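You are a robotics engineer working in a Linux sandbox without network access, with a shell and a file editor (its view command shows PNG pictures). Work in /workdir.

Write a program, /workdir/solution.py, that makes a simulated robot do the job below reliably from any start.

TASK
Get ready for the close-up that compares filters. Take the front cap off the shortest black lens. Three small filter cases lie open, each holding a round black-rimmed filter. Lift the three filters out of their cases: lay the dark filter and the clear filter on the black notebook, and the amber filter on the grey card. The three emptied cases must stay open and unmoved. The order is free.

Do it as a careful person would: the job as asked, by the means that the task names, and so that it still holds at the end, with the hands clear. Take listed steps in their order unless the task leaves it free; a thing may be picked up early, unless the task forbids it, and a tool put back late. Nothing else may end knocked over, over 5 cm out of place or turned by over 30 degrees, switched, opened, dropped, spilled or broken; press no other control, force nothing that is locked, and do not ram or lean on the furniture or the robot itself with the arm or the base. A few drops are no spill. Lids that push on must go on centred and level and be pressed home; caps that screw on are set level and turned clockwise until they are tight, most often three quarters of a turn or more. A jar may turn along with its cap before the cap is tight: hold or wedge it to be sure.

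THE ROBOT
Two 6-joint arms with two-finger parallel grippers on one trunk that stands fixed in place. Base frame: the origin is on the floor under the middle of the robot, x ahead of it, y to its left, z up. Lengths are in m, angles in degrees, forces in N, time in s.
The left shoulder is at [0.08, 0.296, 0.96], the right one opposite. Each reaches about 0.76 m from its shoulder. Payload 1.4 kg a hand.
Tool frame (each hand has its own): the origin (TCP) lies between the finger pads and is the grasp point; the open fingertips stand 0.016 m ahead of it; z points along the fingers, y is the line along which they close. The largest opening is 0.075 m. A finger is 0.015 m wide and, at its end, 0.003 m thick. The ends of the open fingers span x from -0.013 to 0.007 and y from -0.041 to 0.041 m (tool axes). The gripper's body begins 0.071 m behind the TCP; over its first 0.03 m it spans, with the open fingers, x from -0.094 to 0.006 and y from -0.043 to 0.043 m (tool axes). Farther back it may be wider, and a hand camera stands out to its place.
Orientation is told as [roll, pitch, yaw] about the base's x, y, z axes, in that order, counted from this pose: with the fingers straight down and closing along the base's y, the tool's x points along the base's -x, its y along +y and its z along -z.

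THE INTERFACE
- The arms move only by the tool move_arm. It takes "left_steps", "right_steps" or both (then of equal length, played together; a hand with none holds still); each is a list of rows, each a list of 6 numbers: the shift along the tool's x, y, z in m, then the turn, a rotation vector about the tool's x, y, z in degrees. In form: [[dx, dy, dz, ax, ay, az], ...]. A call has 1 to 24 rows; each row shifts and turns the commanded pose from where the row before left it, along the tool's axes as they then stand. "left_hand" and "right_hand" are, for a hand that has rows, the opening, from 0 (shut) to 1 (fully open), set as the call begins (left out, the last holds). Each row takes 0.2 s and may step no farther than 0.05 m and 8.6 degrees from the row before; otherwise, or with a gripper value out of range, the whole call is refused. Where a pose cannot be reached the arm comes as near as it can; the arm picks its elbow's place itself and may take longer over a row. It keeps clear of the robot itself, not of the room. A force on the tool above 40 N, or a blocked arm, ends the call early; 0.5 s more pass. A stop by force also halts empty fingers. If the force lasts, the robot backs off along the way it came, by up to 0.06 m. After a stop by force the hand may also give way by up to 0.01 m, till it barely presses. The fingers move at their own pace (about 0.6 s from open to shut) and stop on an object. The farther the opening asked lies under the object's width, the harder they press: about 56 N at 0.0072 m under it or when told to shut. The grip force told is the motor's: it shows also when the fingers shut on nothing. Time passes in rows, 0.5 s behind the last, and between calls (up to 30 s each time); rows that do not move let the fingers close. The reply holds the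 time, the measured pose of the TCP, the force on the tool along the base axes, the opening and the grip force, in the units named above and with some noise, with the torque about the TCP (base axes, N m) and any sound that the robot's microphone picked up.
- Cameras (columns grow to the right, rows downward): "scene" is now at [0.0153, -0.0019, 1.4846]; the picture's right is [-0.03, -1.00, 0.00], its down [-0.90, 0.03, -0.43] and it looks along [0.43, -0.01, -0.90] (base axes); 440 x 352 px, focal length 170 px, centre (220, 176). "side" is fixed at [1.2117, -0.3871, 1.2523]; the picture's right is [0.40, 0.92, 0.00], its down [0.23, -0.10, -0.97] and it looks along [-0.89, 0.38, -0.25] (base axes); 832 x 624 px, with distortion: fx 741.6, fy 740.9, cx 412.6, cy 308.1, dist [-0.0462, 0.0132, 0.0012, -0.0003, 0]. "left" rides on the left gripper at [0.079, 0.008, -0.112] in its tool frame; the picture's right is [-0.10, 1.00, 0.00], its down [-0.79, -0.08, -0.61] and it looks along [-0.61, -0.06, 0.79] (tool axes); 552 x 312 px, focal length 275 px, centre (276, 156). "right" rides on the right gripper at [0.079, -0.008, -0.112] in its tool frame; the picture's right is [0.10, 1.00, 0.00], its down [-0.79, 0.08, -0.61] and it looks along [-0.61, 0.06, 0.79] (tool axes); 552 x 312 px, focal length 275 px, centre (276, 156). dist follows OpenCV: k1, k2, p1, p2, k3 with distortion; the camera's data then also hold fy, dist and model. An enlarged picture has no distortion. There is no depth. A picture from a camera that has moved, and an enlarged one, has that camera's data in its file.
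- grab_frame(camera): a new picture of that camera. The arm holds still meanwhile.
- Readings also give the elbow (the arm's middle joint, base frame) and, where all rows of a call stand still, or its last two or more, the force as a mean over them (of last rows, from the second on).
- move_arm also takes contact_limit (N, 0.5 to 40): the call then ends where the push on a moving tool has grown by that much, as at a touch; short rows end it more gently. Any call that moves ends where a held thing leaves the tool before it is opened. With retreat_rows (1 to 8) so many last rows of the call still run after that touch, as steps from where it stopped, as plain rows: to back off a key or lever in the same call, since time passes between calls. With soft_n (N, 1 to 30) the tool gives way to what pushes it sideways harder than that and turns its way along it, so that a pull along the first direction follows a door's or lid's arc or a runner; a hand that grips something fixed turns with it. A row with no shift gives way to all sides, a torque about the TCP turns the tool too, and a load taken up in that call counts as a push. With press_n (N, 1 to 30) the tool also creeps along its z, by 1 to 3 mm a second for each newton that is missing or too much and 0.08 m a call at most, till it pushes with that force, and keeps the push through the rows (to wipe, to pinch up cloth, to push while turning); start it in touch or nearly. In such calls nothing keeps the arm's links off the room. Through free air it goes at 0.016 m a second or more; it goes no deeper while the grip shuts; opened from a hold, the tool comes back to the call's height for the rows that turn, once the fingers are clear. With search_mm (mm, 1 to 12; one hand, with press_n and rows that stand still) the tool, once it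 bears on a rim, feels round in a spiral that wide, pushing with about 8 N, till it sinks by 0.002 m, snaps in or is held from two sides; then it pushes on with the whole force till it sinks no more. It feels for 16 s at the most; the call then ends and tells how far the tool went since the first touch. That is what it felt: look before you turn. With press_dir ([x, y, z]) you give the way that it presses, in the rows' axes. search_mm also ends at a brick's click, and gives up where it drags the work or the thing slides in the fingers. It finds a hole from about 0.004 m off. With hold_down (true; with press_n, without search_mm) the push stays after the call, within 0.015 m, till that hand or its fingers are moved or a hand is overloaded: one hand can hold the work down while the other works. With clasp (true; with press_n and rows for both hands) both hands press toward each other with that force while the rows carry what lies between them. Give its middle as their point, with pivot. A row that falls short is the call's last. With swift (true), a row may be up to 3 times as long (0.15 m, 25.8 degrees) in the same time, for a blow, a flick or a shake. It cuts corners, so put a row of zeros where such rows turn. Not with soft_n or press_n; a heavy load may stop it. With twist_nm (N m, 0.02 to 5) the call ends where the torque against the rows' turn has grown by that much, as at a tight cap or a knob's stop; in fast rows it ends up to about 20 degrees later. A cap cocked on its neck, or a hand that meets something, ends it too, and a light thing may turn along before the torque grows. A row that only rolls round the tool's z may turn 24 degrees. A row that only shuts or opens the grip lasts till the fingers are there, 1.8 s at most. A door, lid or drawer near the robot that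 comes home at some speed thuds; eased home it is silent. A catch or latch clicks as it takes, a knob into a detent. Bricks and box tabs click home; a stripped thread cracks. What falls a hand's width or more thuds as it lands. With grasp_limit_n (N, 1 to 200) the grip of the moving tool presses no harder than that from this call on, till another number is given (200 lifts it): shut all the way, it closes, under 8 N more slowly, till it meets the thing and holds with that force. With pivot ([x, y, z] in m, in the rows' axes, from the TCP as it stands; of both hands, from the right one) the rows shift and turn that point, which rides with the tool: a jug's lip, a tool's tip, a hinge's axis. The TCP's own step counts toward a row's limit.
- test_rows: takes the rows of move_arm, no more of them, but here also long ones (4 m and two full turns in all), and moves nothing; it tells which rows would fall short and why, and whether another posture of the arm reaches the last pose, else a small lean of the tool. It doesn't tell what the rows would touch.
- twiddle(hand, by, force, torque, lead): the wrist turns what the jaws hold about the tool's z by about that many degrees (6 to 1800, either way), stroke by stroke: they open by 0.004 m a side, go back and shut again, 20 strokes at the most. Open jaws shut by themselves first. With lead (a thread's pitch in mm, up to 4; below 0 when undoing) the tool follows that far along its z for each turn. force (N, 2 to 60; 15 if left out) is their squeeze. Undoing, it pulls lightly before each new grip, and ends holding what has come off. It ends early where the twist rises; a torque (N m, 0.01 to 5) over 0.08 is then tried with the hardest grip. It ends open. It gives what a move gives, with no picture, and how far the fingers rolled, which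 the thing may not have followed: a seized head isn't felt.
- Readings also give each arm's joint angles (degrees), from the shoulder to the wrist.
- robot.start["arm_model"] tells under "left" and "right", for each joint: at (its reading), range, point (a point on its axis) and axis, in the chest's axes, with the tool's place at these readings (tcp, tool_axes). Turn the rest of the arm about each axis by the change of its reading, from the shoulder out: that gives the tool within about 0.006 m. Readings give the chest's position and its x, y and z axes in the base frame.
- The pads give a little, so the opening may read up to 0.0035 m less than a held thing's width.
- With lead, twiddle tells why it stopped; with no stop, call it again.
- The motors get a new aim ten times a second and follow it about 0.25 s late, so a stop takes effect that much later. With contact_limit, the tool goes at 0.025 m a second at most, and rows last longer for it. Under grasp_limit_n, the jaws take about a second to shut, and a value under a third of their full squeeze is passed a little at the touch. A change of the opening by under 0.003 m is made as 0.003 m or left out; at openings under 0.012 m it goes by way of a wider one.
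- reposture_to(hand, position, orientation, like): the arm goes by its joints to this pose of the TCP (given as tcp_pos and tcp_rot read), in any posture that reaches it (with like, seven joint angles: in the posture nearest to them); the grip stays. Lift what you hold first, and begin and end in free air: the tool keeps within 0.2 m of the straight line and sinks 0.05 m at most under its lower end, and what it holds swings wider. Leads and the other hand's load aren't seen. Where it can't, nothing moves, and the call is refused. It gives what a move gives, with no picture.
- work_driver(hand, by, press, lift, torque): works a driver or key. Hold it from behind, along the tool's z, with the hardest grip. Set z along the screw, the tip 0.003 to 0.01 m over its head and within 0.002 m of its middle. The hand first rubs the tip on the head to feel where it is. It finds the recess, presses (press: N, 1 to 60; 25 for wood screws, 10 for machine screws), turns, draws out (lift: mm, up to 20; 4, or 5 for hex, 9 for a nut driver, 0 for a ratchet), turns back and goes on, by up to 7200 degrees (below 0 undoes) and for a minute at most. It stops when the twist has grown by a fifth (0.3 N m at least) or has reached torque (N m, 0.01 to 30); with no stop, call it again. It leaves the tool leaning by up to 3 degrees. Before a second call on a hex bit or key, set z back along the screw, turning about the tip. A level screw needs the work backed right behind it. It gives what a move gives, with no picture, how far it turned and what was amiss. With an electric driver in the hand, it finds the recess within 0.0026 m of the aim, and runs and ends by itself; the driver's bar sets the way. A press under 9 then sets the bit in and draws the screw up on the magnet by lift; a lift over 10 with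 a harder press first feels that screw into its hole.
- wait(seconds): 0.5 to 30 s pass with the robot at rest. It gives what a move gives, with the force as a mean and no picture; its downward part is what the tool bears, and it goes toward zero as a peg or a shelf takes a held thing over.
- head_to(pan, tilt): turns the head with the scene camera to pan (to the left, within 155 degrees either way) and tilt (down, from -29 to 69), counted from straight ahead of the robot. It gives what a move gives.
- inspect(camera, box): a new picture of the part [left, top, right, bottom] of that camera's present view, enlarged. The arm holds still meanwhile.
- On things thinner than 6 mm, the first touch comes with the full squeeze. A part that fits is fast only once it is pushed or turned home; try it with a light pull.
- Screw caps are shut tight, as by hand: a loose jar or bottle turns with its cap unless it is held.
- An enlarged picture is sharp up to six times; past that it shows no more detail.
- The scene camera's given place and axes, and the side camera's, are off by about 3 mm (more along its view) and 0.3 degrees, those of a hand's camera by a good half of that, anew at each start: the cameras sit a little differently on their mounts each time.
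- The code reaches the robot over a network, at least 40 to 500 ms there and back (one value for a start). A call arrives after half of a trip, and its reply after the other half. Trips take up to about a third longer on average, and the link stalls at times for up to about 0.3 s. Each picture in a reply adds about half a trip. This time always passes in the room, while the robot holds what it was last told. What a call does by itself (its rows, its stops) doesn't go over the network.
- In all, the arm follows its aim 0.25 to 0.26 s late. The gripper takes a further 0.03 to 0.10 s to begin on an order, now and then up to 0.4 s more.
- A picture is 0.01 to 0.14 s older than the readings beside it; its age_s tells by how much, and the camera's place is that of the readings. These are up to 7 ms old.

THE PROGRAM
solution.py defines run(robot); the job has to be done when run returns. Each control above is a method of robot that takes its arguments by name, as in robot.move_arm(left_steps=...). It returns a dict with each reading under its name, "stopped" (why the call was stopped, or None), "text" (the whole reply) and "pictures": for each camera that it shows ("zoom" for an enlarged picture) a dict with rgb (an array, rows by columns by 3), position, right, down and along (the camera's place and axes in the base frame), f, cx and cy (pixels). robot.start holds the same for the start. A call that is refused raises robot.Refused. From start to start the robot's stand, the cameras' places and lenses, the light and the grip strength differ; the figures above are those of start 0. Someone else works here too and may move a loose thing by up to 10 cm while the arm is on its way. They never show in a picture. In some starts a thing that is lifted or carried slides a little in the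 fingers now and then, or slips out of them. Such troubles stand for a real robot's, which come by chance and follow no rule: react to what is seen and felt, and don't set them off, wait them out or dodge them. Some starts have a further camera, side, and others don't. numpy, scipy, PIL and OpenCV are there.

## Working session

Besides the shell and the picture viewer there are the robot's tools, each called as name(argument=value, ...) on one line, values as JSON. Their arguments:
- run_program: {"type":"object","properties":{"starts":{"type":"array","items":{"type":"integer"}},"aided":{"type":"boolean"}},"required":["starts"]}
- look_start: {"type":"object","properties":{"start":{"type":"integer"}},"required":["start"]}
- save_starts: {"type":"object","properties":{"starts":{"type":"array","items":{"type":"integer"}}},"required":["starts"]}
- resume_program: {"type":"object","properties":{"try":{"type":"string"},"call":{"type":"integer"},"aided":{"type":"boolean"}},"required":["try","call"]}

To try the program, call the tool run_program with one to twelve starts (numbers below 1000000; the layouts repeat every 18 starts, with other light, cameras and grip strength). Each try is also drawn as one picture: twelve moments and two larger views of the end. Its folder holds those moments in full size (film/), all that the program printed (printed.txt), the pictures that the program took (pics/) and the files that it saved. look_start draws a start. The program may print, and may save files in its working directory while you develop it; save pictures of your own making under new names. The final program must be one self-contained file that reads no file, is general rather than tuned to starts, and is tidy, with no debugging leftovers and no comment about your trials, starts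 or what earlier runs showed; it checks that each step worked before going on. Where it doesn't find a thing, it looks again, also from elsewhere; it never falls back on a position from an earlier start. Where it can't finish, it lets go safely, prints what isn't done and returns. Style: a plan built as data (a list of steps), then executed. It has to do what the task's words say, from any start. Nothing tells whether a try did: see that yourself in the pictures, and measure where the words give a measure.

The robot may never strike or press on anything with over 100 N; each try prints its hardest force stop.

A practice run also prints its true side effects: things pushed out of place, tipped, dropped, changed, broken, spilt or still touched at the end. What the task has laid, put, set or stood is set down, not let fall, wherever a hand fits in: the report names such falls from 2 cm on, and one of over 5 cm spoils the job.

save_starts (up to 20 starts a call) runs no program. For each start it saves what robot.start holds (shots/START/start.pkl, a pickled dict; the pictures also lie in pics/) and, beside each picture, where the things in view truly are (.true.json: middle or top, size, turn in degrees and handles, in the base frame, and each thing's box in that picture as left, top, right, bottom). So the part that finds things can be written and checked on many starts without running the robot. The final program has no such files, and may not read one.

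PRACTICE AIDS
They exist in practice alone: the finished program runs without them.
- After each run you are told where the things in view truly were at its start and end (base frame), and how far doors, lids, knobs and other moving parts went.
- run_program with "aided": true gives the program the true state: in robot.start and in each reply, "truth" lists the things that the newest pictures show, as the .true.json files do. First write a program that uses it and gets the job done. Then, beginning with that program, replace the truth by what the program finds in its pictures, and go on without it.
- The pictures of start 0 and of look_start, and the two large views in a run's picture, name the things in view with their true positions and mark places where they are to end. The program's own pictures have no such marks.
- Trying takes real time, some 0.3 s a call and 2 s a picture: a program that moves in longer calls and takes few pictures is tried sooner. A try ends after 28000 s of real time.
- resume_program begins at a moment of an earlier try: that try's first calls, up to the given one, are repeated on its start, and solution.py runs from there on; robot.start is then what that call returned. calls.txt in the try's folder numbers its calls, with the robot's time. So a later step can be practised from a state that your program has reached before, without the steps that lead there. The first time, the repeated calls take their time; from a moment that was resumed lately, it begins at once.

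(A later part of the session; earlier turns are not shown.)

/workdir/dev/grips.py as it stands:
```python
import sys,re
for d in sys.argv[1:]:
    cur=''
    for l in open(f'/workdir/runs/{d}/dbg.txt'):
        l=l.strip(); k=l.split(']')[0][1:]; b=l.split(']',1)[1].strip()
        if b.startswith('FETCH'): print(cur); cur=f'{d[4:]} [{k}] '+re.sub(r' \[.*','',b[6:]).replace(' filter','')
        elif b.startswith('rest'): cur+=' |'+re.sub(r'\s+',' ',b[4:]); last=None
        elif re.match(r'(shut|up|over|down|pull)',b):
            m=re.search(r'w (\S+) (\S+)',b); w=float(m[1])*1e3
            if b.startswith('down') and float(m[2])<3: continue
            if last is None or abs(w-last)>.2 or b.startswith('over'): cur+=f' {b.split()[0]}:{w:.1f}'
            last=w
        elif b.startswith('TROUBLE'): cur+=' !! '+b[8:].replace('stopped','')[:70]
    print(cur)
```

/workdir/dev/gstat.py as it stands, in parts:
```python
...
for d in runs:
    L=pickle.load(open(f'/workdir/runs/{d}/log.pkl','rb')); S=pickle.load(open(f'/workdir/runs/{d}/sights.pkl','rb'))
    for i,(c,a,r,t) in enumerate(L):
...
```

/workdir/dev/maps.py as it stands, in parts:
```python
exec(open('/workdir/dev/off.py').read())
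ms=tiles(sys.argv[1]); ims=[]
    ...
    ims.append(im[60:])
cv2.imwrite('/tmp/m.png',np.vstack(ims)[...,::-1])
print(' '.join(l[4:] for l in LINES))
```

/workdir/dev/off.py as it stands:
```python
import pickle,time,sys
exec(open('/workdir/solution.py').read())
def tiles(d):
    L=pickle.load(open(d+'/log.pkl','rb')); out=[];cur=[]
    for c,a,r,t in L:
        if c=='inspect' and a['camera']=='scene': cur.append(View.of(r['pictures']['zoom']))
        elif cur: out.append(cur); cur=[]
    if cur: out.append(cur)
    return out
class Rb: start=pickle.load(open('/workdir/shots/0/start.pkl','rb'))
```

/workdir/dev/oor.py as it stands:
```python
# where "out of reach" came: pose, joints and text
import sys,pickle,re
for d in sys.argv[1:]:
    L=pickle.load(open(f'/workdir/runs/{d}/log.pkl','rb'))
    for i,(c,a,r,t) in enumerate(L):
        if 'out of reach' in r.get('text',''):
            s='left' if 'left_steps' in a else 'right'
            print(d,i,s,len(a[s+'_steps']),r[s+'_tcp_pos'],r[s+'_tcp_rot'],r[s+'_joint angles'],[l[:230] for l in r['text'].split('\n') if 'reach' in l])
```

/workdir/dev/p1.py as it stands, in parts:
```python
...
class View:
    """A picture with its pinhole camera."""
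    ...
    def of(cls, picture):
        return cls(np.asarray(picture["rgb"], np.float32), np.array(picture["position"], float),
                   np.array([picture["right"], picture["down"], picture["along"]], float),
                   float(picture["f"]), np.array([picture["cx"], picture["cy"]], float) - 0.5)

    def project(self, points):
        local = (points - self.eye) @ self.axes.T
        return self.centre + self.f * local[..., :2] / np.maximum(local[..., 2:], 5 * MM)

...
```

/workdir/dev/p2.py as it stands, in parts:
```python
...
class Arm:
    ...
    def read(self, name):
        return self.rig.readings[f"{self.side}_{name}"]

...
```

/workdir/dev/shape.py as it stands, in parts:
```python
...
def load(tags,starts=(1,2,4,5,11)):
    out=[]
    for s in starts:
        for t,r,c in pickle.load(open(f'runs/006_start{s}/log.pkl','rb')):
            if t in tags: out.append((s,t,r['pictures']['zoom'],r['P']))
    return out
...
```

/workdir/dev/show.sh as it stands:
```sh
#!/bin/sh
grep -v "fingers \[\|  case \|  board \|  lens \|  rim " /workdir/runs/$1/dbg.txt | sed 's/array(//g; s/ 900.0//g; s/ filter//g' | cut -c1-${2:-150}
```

```bash
cd /workdir; python dev/grips.py 028_start0 028_start2 028_start4 028_start5
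```

```text
start0 [9] front cap right 55 87 | [ 2.2 -0.4 -1.4 -1.3] shut:59.2 over:59.2
start0 [87] amber right 20 -45 | [ 0.8 -0.8 -0.5 0.0] shut:59.2 over:59.2
start0 [123] clear left 24 -44 | [-0.8 0.7 0.8 -0.0] shut:58.9 over:59.2
start0 [159] dark left 16 48 | [-0.7 -0.9 -0.7 0.0] shut:62.3 | [ 0.2 -0.6 -0.6 0.5] shut:61.8 | [-0.6 0.5 0.4 -0.1] shut:58.9 !! the left arm :  in row 13 (left hand): the held thing left the tool; t
start0 [216] dark left 12 -1 | [-0.9 -1.4 0.6 0.7] shut:59.2 !! the left arm :  in row 10 (left hand): the held thing left the tool; t
start0 [239] dark left 16 45 | [-1.8 0.4 -0.1 0.4] shut:57.4 | [-2.8 1.0 1.6 -0.7] shut:57.7 !! the left arm :  in row 15 (left hand): the held thing left the tool; t

start2 [9] front cap right 55 84 | [ 0.4 -1.5 -2.2 -0.5] | [ 0.8 -1.4 -1.4 -1.0] | [ 0.7 1.2 -1.4 -1.5] shut:59.2 over:59.2
start2 [114] amber right 24 45 | [-2.5 3.5 1.2 -0.9] !! the hand camera does not find it where it was
start2 [157] amber right 24 45 !! the hand camera does not find it where it was
start2 [172] amber right 24 45 !! the hand camera does not find it where it was
start2 [187] amber right 24 45 !! the hand camera does not find it where it was
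start2 [202] clear left 32 -44 | [-0.3 2.1 -0.2 0.4] shut:59.2 over:59.2
start2 [238] dark left 24 47 | [-1.0 0.5 0.1 -0.5] shut:58.9 over:58.9
start2 [273] amber right 24 45 !! the hand does not settle by it
start2 [298] amber right 44 42 | [ 0.9 -1.7 0.1 0.2] shut:58.6 over:58.6

start4 [9] front cap right 55 81 | [ 0.3 -0.7 -1.9 -0.6] shut:59.3 over:59.3
start4 [82] amber right 16 -46 | [-0.8 -1.1 0.1 -0.0] shut:59.3 over:59.3
start4 [122] clear left 28 -46 | [1.1 0.6 0.3 1.2] shut:58.5 !! the left arm :  in row 10 (left hand): the held thing left the tool; t
start4 [154] clear left 28 -63 !! the hand camera does not find it where it was
start4 [169] clear left 28 -63 !! the hand camera does not find it where it was
start4 [182] clear left 28 -63 !! the hand camera does not find it where it was
start4 [197] dark left 16 -44 | [-1.4 1.1 1.0 -0.1] shut:59.7 over:59.7
start4 [236] clear left 28 -63 | [ 1.6 1.4 11.2 -0.2] | [-1.6 -1.4 11.5 0.9] | [ 1.0 -1.5 10.4 0.6] | [-2.2 0.6 8.0 0.3] !! the fingers do not close on its rim
start4 [304] clear left 28 -63 | [-1.2 -0.5 12.3 -0.1] | [ 0.5 -0.7 13.0 0.6] | [ 0.5 -1.8 12.7 0.4] | [ 0.3 1.7 13.2 0.4] !! the fingers do not close on its rim
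start4 [378] clear left 28 -49 | [ 0.6 -1.7 1.4 0.8] shut:59.7 over:59.7

start5 [9] front cap right 55 81 | [ 1.0 -1.6 -1.5 -0.6] | [ 1.3 -0.7 -1.4 -0.5] shut:59.3 over:59.3
start5 [100] amber right 24 44 | [-0.8 0.8 0.4 -0.3] shut:58.8 over:59.3
start5 [138] clear left 32 -44 | [ 0.9 2.2 -0.2 0.6] shut:62.1 | [ 0.8 3.3 -0.1 0.8] | [-2.9 2.7 -0.9 0.9] | [ 1.7 -0.5 3.5 1.9] !! the fingers do not close on its rim
start5 [229] clear left 32 -45 | [0.9 5.6 1.4 1.1] | [0.7 1.9 0.3 0.5] shut:62.1 | [0.1 1.5 0.0 0.7] shut:61.9 !! the hand camera does not find it where it was
start5 [318] clear left 32 -40 !! the hand does not settle by it
start5 [343] clear left 32 -40 | [ 2.6 2.8 -0.5 0.9] | [-1.5 -0.7 -0.9 0.4] shut:58.3 !! the left arm :  in row 16 (left hand): the held thing left the tool; t
start5 [397] dark left 24 47 | [ 3.1 -0.0 -2.8 -1.2] shut:58.1 !! the left arm :  in row 21 (left hand): the held thing left the tool; t
start5 [426] dark left 20 -17 | [-0.8 -2.0 9.1 0.1] | [ 0.3 -0.1 10.0 0.0] | [-2.1 -0.7 9.2 -0.1] | [ 0.7 1.1 9.5 -0.1] !! the fingers do not close on its rim
start5 [490] dark left 20 -17 !! the hand does not settle by it
start5 [515] dark left 20 -17 | [-1.2 -0.8 9.6 -0.6] | [-1.2 -1.0 9.6 -0.2] | [ 1.1 -0.9 9.9 -0.0] | [-1.5 -0.1 8.6 -0.6] !! the fingers do not close on its rim
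start5 [581] dark left 20 -18 | [-0.8 -1.1 9.5 -0.2] | [-1.5 -0.3 9.2 -0.1] | [ 1.3 -0.6 9.6 0.1] | [-1.4 -0.6 9.0 0.0] !! the fingers do not close on its rim
start5 [647] dark left 20 -18 | [-0.1 -2.4 9.6 0.0] | [-0.2 1.5 9.3 0.1] | [-1.4 -1.0 8.7 -0.4] | [-0.6 -0.9 8.6 -0.3] !! the fingers do not close on its rim
start5 [713] dark left 20 -18 | [-2.8 -1.9 9.8 0.4] | [ 2.0 1.7 9.2 -0.3] | [-0.4 -1.5 9.8 -0.5] | [-0.5 -0.6 8.9 -0.1] !! the fingers do not close on its rim
start5 [777] dark left 20 -18 | [ 0.1 -0.0 9.3 -0.5] | [-0.8 0.1 9.9 -0.2] | [ 0.1 -1.6 10.3 -0.1] | [-1.0 -0.7 9.5 -0.0] !! the fingers do not close on its rim
```

```bash
cd /workdir; cat > dev/ov.py <<'E'
# overlay of logged sightings: python3 dev/ov.py RUN:idx ...
exec(open('/workdir/dev/off.py').read())
ims=[]; cache={}
for a in sys.argv[1:]:
    d,k=a.split(':'); k=int(k)
    if d not in cache: cache={d:(pickle.load(open(f'/workdir/runs/{d}/sights.pkl','rb')),pickle.load(open(f'/workdir/runs/{d}/log.pkl','rb')))}
    S,L=cache[d]; k=min(s[0] for s in S if s[0]>=k)
    v=View.of(L[k-1][2]['pictures']['zoom']); im=np.ascontiguousarray((255*(v.rgb/255)**.55).astype(np.uint8)[...,::-1]); txt=f'{d[4:]}:{k}'
    for s,c in zip([s for s in S if s[0]==k],[(0,0,255),(0,255,0)]):
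        v.eye=s[1]; txt+=f' {s[7]:.2f}'
        for p in v.project(s[2]): cv2.circle(im,tuple(int(round(x)) for x in p),1,c,-1)
        if s[3] is not None: cv2.drawMarker(im,tuple(int(x) for x in v.project(s[3][0])),c,cv2.MARKER_CROSS,10)
    cv2.putText(im,txt,(3,14),0,.5,(255,0,0),1); ims.append(im)
if len(ims)%2: ims.append(ims[0]*0)
cv2.imwrite('/tmp/m.png',np.vstack([np.hstack(ims[i:i+2]) for i in range(0,len(ims),2)]))
E
dev/show.sh 028_start2 110 | awk -F'[][]' '$2>=114 && $2<=172' | grep -v "down" | cut -c1-110; grep SURVEY runs/028_start4/dbg.txt | sed -n 4p | sed 's/array//g' | cut -c1-200;  grep SURVEY runs/028_start5/dbg.txt | tail -1 | sed 's/array//g' | cut -c1-400; python dev/ov.py 028_start2:114 028_start2:158 028_start4:155 028_start4:250 028_start5:430 028_start5:440
```

```text
[114] SURVEY {'dark ': [559.1, 362.2]), 'clear': [558.7, 261.6]), 'amber': [ 558.1, -215.4]), 'front': ([505.1
[114] FETCH amber right 24 45 [ 538.1 -336.4  902.0]
[117]   sight [ 560.2 -218.7  888.6] [-0.7  3.8  2.7] 0.95
[120]   sight [ 565.8 -219.1  894.4] [-0.7  3.8  2.8] 0.97
[120]  hover [-1.0  0.9 11.9 -1.2]
[122]   sight [ 569.8 -217.8  895.5] [-0.4  3.7  2.9] 0.91
[122]  hover [-3.5  2.2 -4.1 -0.1]
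[123] SHORT 24 None
[124]   sight [ 558.5 -222.8  891.8] [-0.4  4.0  2.8] 0.96
[124]  hover [ 9.8 -5.1 18.9 -0.4]
[126]   sight [ 564.3 -220.1  897.3] [-1.6  2.2  2.3] 0.84
[126]  hover [-11.5   3.8  -5.7   2.8]
[128]   sight [ 566.6 -218.7  894.4] [-0.6  3.6  3.1] 0.92
[128]  hover [-1.0 -2.4 -5.8 -1.7]
[130]   sight [ 571.2 -219.1  897.9] [-0.5  3.2  2.9] 0.94
[130]  hover [ 0.2  2.8  2.6 -0.7]
[132]   sight [ 570.8 -220.0  893.1] [-0.7  4.6  2.8] 0.95
[132]  hover [ 0.1  0.8  4.3 -1.0]
[138]  rest [-2.5  3.5  1.2 -0.9]
[139]   sight [ 568.5 -219.1  894.1] [-0.4  3.9  3.3] 0.89
[143]   sight [ 571.3 -219.4  895.9] [-0.4  3.7  3.0] 0.95
[145] SHORT 8 None
[146]   sight [ 560.2 -223.4  889.7] [-0.6  4.5  2.9] 0.98
[146]  hover [ 7.5 -3.0 31.5 -1.4]
[148]   sight [ 570.3 -217.4  894.5] [-0.1  3.6  3.3] 0.89
[148]  hover [-15.1   1.4  -2.8   0.3]
[149] SHORT 14 None
[150]   sight [ 583.8 -217.7  894.4] [-0.3  3.3  9.3] 0.45
[150] TROUBLE the hand camera does not find it where it was
[157] SURVEY {'dark ': [558.4, 361.9]), 'clear': [558.8, 261.7]), 'amber': ([ 557.1, -214.4,  906.3]), [0.0, 0
[157] FETCH amber right 24 45 [ 538.1 -336.4  902.0]
[160]   sight [ 562.3 -219.0  887.9] [-0.8  3.7  2.9] 0.97
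[160]   sight [ 559.8 -220.8  894.4] [-3.2  5.6  2.9] 0.72
[160]   astray 0.738914458742599
[163]   sight [ 570.2 -218.6  895.2] [-0.6  3.9  3.2] 0.96
[163]  hover [-2.0  1.9  7.6 -1.0]
[164] SHORT 14 None
[165]   sight [ 579.0 -219.1  901.1] [-1.1  3.8  7.4] 0.47
[165] TROUBLE the hand camera does not find it where it was
[172] SURVEY {'dark ': [559.0, 362.2]), 'clear': [558.8, 261.7]), 'amber': ([ 557.1, -212.4,  906.3]), [0.0, 0
[172] FETCH amber right 24 45 [ 538.1 -336.4  902.0]
[154] SURVEY {'dark ': ([507.4, 308.6]), 'clear': (([516.1, 150.2, 903.5]), ([6.9, 0.0]), 'S'), 'amber': (([ 491.6, -394.2,  902.0]), ([0.0, 0.0]), 'L'), 'front': (([ 413.6, -111.3,  900.0]), ([0.0, 0
[841] SURVEY {'dark ': (([512.2, 147.8, 913.0]), ([0.0, 0.0]), 'L'), 'clear': (([609.4, 118.6, 913.0]), ([0.0, 0.0]), 'L'), 'amber': (([ 545.1, -338.8,  902.0]), ([0.0, 0.0]), 'L'), 'front': (([491.2, -41.7, 900.0]), ([0.0, 0.0]), 'L')} {'notebook': (([551.3,  96.9, 900.0]), 0), 'grey card': (([ 544.1, -345.4,  900.0]), 88)} [([569.0, 361.8]), ([ 563.8, -223.3]), ([613.9, 261.1])] [('dark filter',
```

View /tmp/m.png

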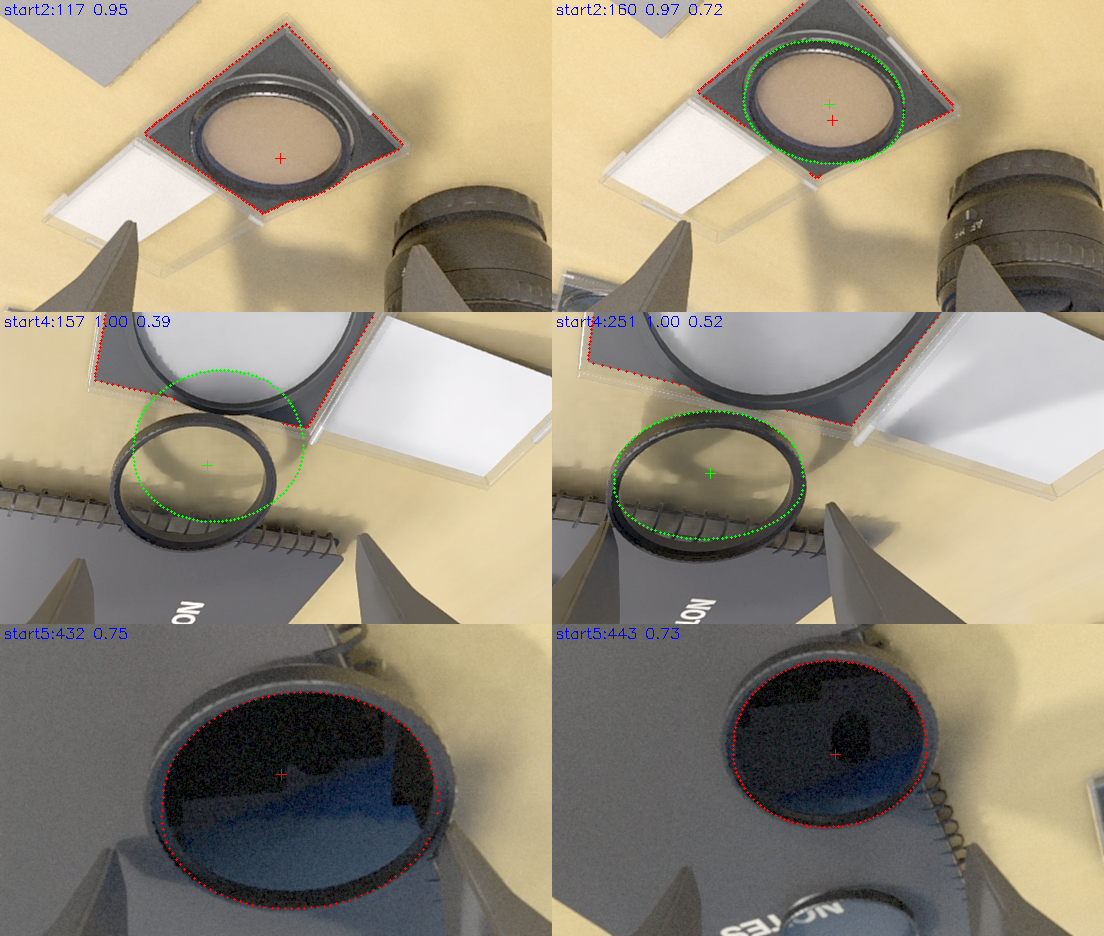

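```bash
cd /workdir; python dev/oor.py 028_start2 028_start5 | cut -c1-330 | head -8; dev/show.sh 028_start5 130 | awk -F'[][]' '$2>=150 && $2<=185' | cut -c1-120; grep SURVEY runs/028_start5/dbg.txt | sed 's/array//g' | sed -E 's/^(\[[0-9]+\]).*\)\} (\[\(.*\)\]) \[\(.*/\1 \2/' | cut -c1-100
```

```text
028_start2 122 right 10 [0.5696, -0.222, 0.9442] [2.1, -21.0, 43.2] [7.0, 62.5, 0.0, 16.8, 84.8, 76.1, -34.6] ['right hand out of reach, approached as far as the arm can: row 5 (row 5: joint 4 at its end (1 is at the shoulder); short by 0.004 m and 0.0 degrees)']
028_start2 144 right 10 [0.571, -0.2227, 0.9547] [1.3, -22.2, 43.3] [6.8, 61.4, 0.0, 16.6, 84.6, 75.9, -34.6] ['right hand out of reach, approached as far as the arm can: row 3 (row 3: joint 4 at its end (1 is at the shoulder); short by 0.006 m and 0.0 degrees)']
028_start2 148 right 11 [0.5679, -0.2264, 0.9193] [3.9, -18.4, 41.9] [6.5, 64.9, 0.0, 17.9, 84.4, 76.2, -34.5] ["right hand out of reach, approached as far as the arm can: row 5 (row 5: the arm can't take that pose from this posture; short by 0.004 m and 0.0 degrees)"]
028_start2 163 right 8 [0.5659, -0.2238, 0.9246] [3.6, -18.4, 42.7] [7.0, 63.7, 0.0, 18.8, 84.4, 76.4, -34.8] ['right hand out of reach, approached as far as the arm can: row 3 (row 3: joint 4 at its end (1 is at the shoulder); short by 0.005 m and 0.0 degrees)']
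028_start2 178 right 9 [0.5665, -0.2238, 0.928] [3.3, -18.7, 42.8] [6.9, 64.7, 0.0, 16.1, 85.8, 76.5, -34.8] ['right hand out of reach, approached as far as the arm can: row 4 (row 4: joint 4 at its end (1 is at the shoulder); short by 0.004 m and 0.0 degrees)']
028_start2 193 right 8 [0.564, -0.2236, 0.9204] [4.2, -17.8, 42.8] [6.9, 65.6, 0.0, 16.0, 86.3, 76.2, -35.1] ['right hand out of reach, approached as far as the arm can: row 3 (row 3: joint 4 at its end (1 is at the shoulder); short by 0.006 m and 1.0 degrees)']
028_start2 279 right 7 [0.5612, -0.2258, 0.919] [4.5, -17.0, 42.3] [6.8, 64.4, 0.0, 18.8, 85.5, 76.5, -34.9] ['right hand out of reach, approached as far as the arm can: row 2 (row 2: joint 4 at its end (1 is at the shoulder); short by 0.003 m and 1.0 degrees)']
028_start2 281 right 13 [0.5688, -0.2239, 0.94] [2.1, -20.2, 43.2] [6.9, 62.9, 0.0, 17.0, 84.9, 76.4, -34.9] ["right hand out of reach, approached as far as the arm can: row 2 (row 2: the arm can't take that pose from this posture; short by 0.007 m and 0.0 degrees)"]
[150]   sight [562.4 255.4 893.3] [-1.4  3.9  2.6] 0.71
[150]  hover [-0.3 -0.6 -3.3 -0.1]
[151]    down 3.6 w 0.066 0.0 tip [561.1 256.6 905.6] lag [-0.4 -3.6  0.8] F [3.1, -0.4, 1.2]
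[152]    down 0.9 w 0.066 0.0 tip [561.1 257.0 902.9] lag [-0.2 -3.1  1.1] F [8.4, -0.3, 2.3]
[153]    down 0.3 w 0.066 0.1 tip [563.3 256.6 902.2] lag [ 2.3 -3.4  3.3] F [5.5, 0.5, 3.6]
[154]    down -0.2 w 0.0659 0.1 tip [564.7 256.9 901.6] lag [ 3.8 -3.0  5.7] F [6.0, 0.0, 4.1]
[154]  rest [ 0.9  2.2 -0.2  0.6]
[155]   sight [568.9 254.0 891.7] [-1.7  4.6  2.1] 0.63
[156]  shut w 0.0621 7.4 tip [565.8 257.0 901.7] lag [ 4.9 -3.0  5.8] F [1.6, -1.1, 2.2]
[161]   sight [569.1 250.7 890.3] [-1.2  3.6  2.5] 0.88
[164]   sight [567.2 253.8 892.3] [-2.4  4.7  1.5] 0.78
[164]  hover [ 3.4 -1.4 16.2  2.0]
[166]   sight [567.1 256.0 893.5] [-1.5  4.2  2.5] 0.74
[166]  hover [ 4.1 -2.5 -0.2 -0.8]
[168]   sight [567.8 255.9 893.5] [-1.4  4.0  2.7] 0.73
[168]  hover [-1.8 -1.1 -6.0 -0.8]
[170]   sight [567.5 255.0 893.3] [-1.4  4.0  2.5] 0.73
[170]  hover [ 0.5  0.2 -0.9 -0.0]
[171]    down 4.8 w 0.066 0.2 tip [566.8 257.3 906.9] lag [-0.6 -2.9 -1.0] F [3.4, 0.1, 1.3]
[172]    down 1.9 w 0.066 0.1 tip [566.2 257.6 904.0] lag [-1.0 -2.5 -0.9] F [3.4, 0.5, -0.7]
[173]    down 0.7 w 0.066 0.0 tip [567.3 257.4 902.7] lag [ 0.3 -2.6  0.8] F [7.0, 0.2, 2.2]
[174]    down 0.3 w 0.066 0.0 tip [568.6 257.2 902.2] lag [ 1.8 -2.7  3.3] F [8.3, -0.1, 3.1]
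[175]    down -0.1 w 0.066 0.4 tip [570.5 257.5 901.6] lag [ 3.9 -2.4  5.7] F [6.6, -0.1, 3.5]
[175]  rest [ 0.8  3.3 -0.1  0.8]
[176]   sight [571.1 255.4 892.9] [-1.4  4.0  2.3] 0.69
[180]   sight [571.8 253.8 891.9] [-2.5  4.6  1.2] 0.71
[183]   sight [572.3 255.1 892.0] [-2.3  4.6  1.6] 0.73
[183]  hover [ 0.7 -3.1  9.5 -0.1]
[185]   sight [572.4 255.1 892.2] [-2.3  4.5  1.6] 0.76
[185]  hover [1.5 0.3 6.2 0.2]
[9] [([ 564.9, -223.9]), ([565.9, 261.8]), ([566.9, 363.4])]
[100] [([ 565.1, -224.0]), ([565.9, 261.8]), ([566.9, 363.4])]
[138] [([565.9, 261.8]), ([566.9, 363.4]), ([ 563.8, -223.3])]
[229] [([582.8, 260.6]), ([566.9, 363.4]), ([ 563.7, -223.3])]
[318] [([566.9, 363.4]), ([600.6, 259.8]), ([ 563.8, -223.3])]
[343] [([566.9, 363.4]), ([601.5, 259.4]), ([ 563.8, -223.3])]
[397] [([566.9, 363.4]), ([ 563.8, -223.3]), ([613.9, 261.1])]
[426] [([569.0, 361.8]), ([ 563.7, -223.3]), ([613.9, 261.1])]
[490] [([569.0, 361.8]), ([ 563.8, -223.3]), ([613.9, 261.1])]
[515] [([569.0, 361.8]), ([ 563.8, -223.3]), ([613.9, 261.1])]
[581] [([569.0, 361.8]), ([ 563.8, -223.3]), ([613.9, 261.1])]
[647] [([569.0, 361.8]), ([ 563.8, -223.3]), ([613.9, 261.1])]
[713] [([569.0, 361.8]), ([ 563.8, -223.3]), ([613.9, 261.1])]
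[777] [([569.0, 361.8]), ([ 563.8, -223.3]), ([613.9, 261.1])]
[841] [([569.0, 361.8]), ([ 563.8, -223.3]), ([613.9, 261.1])]
```

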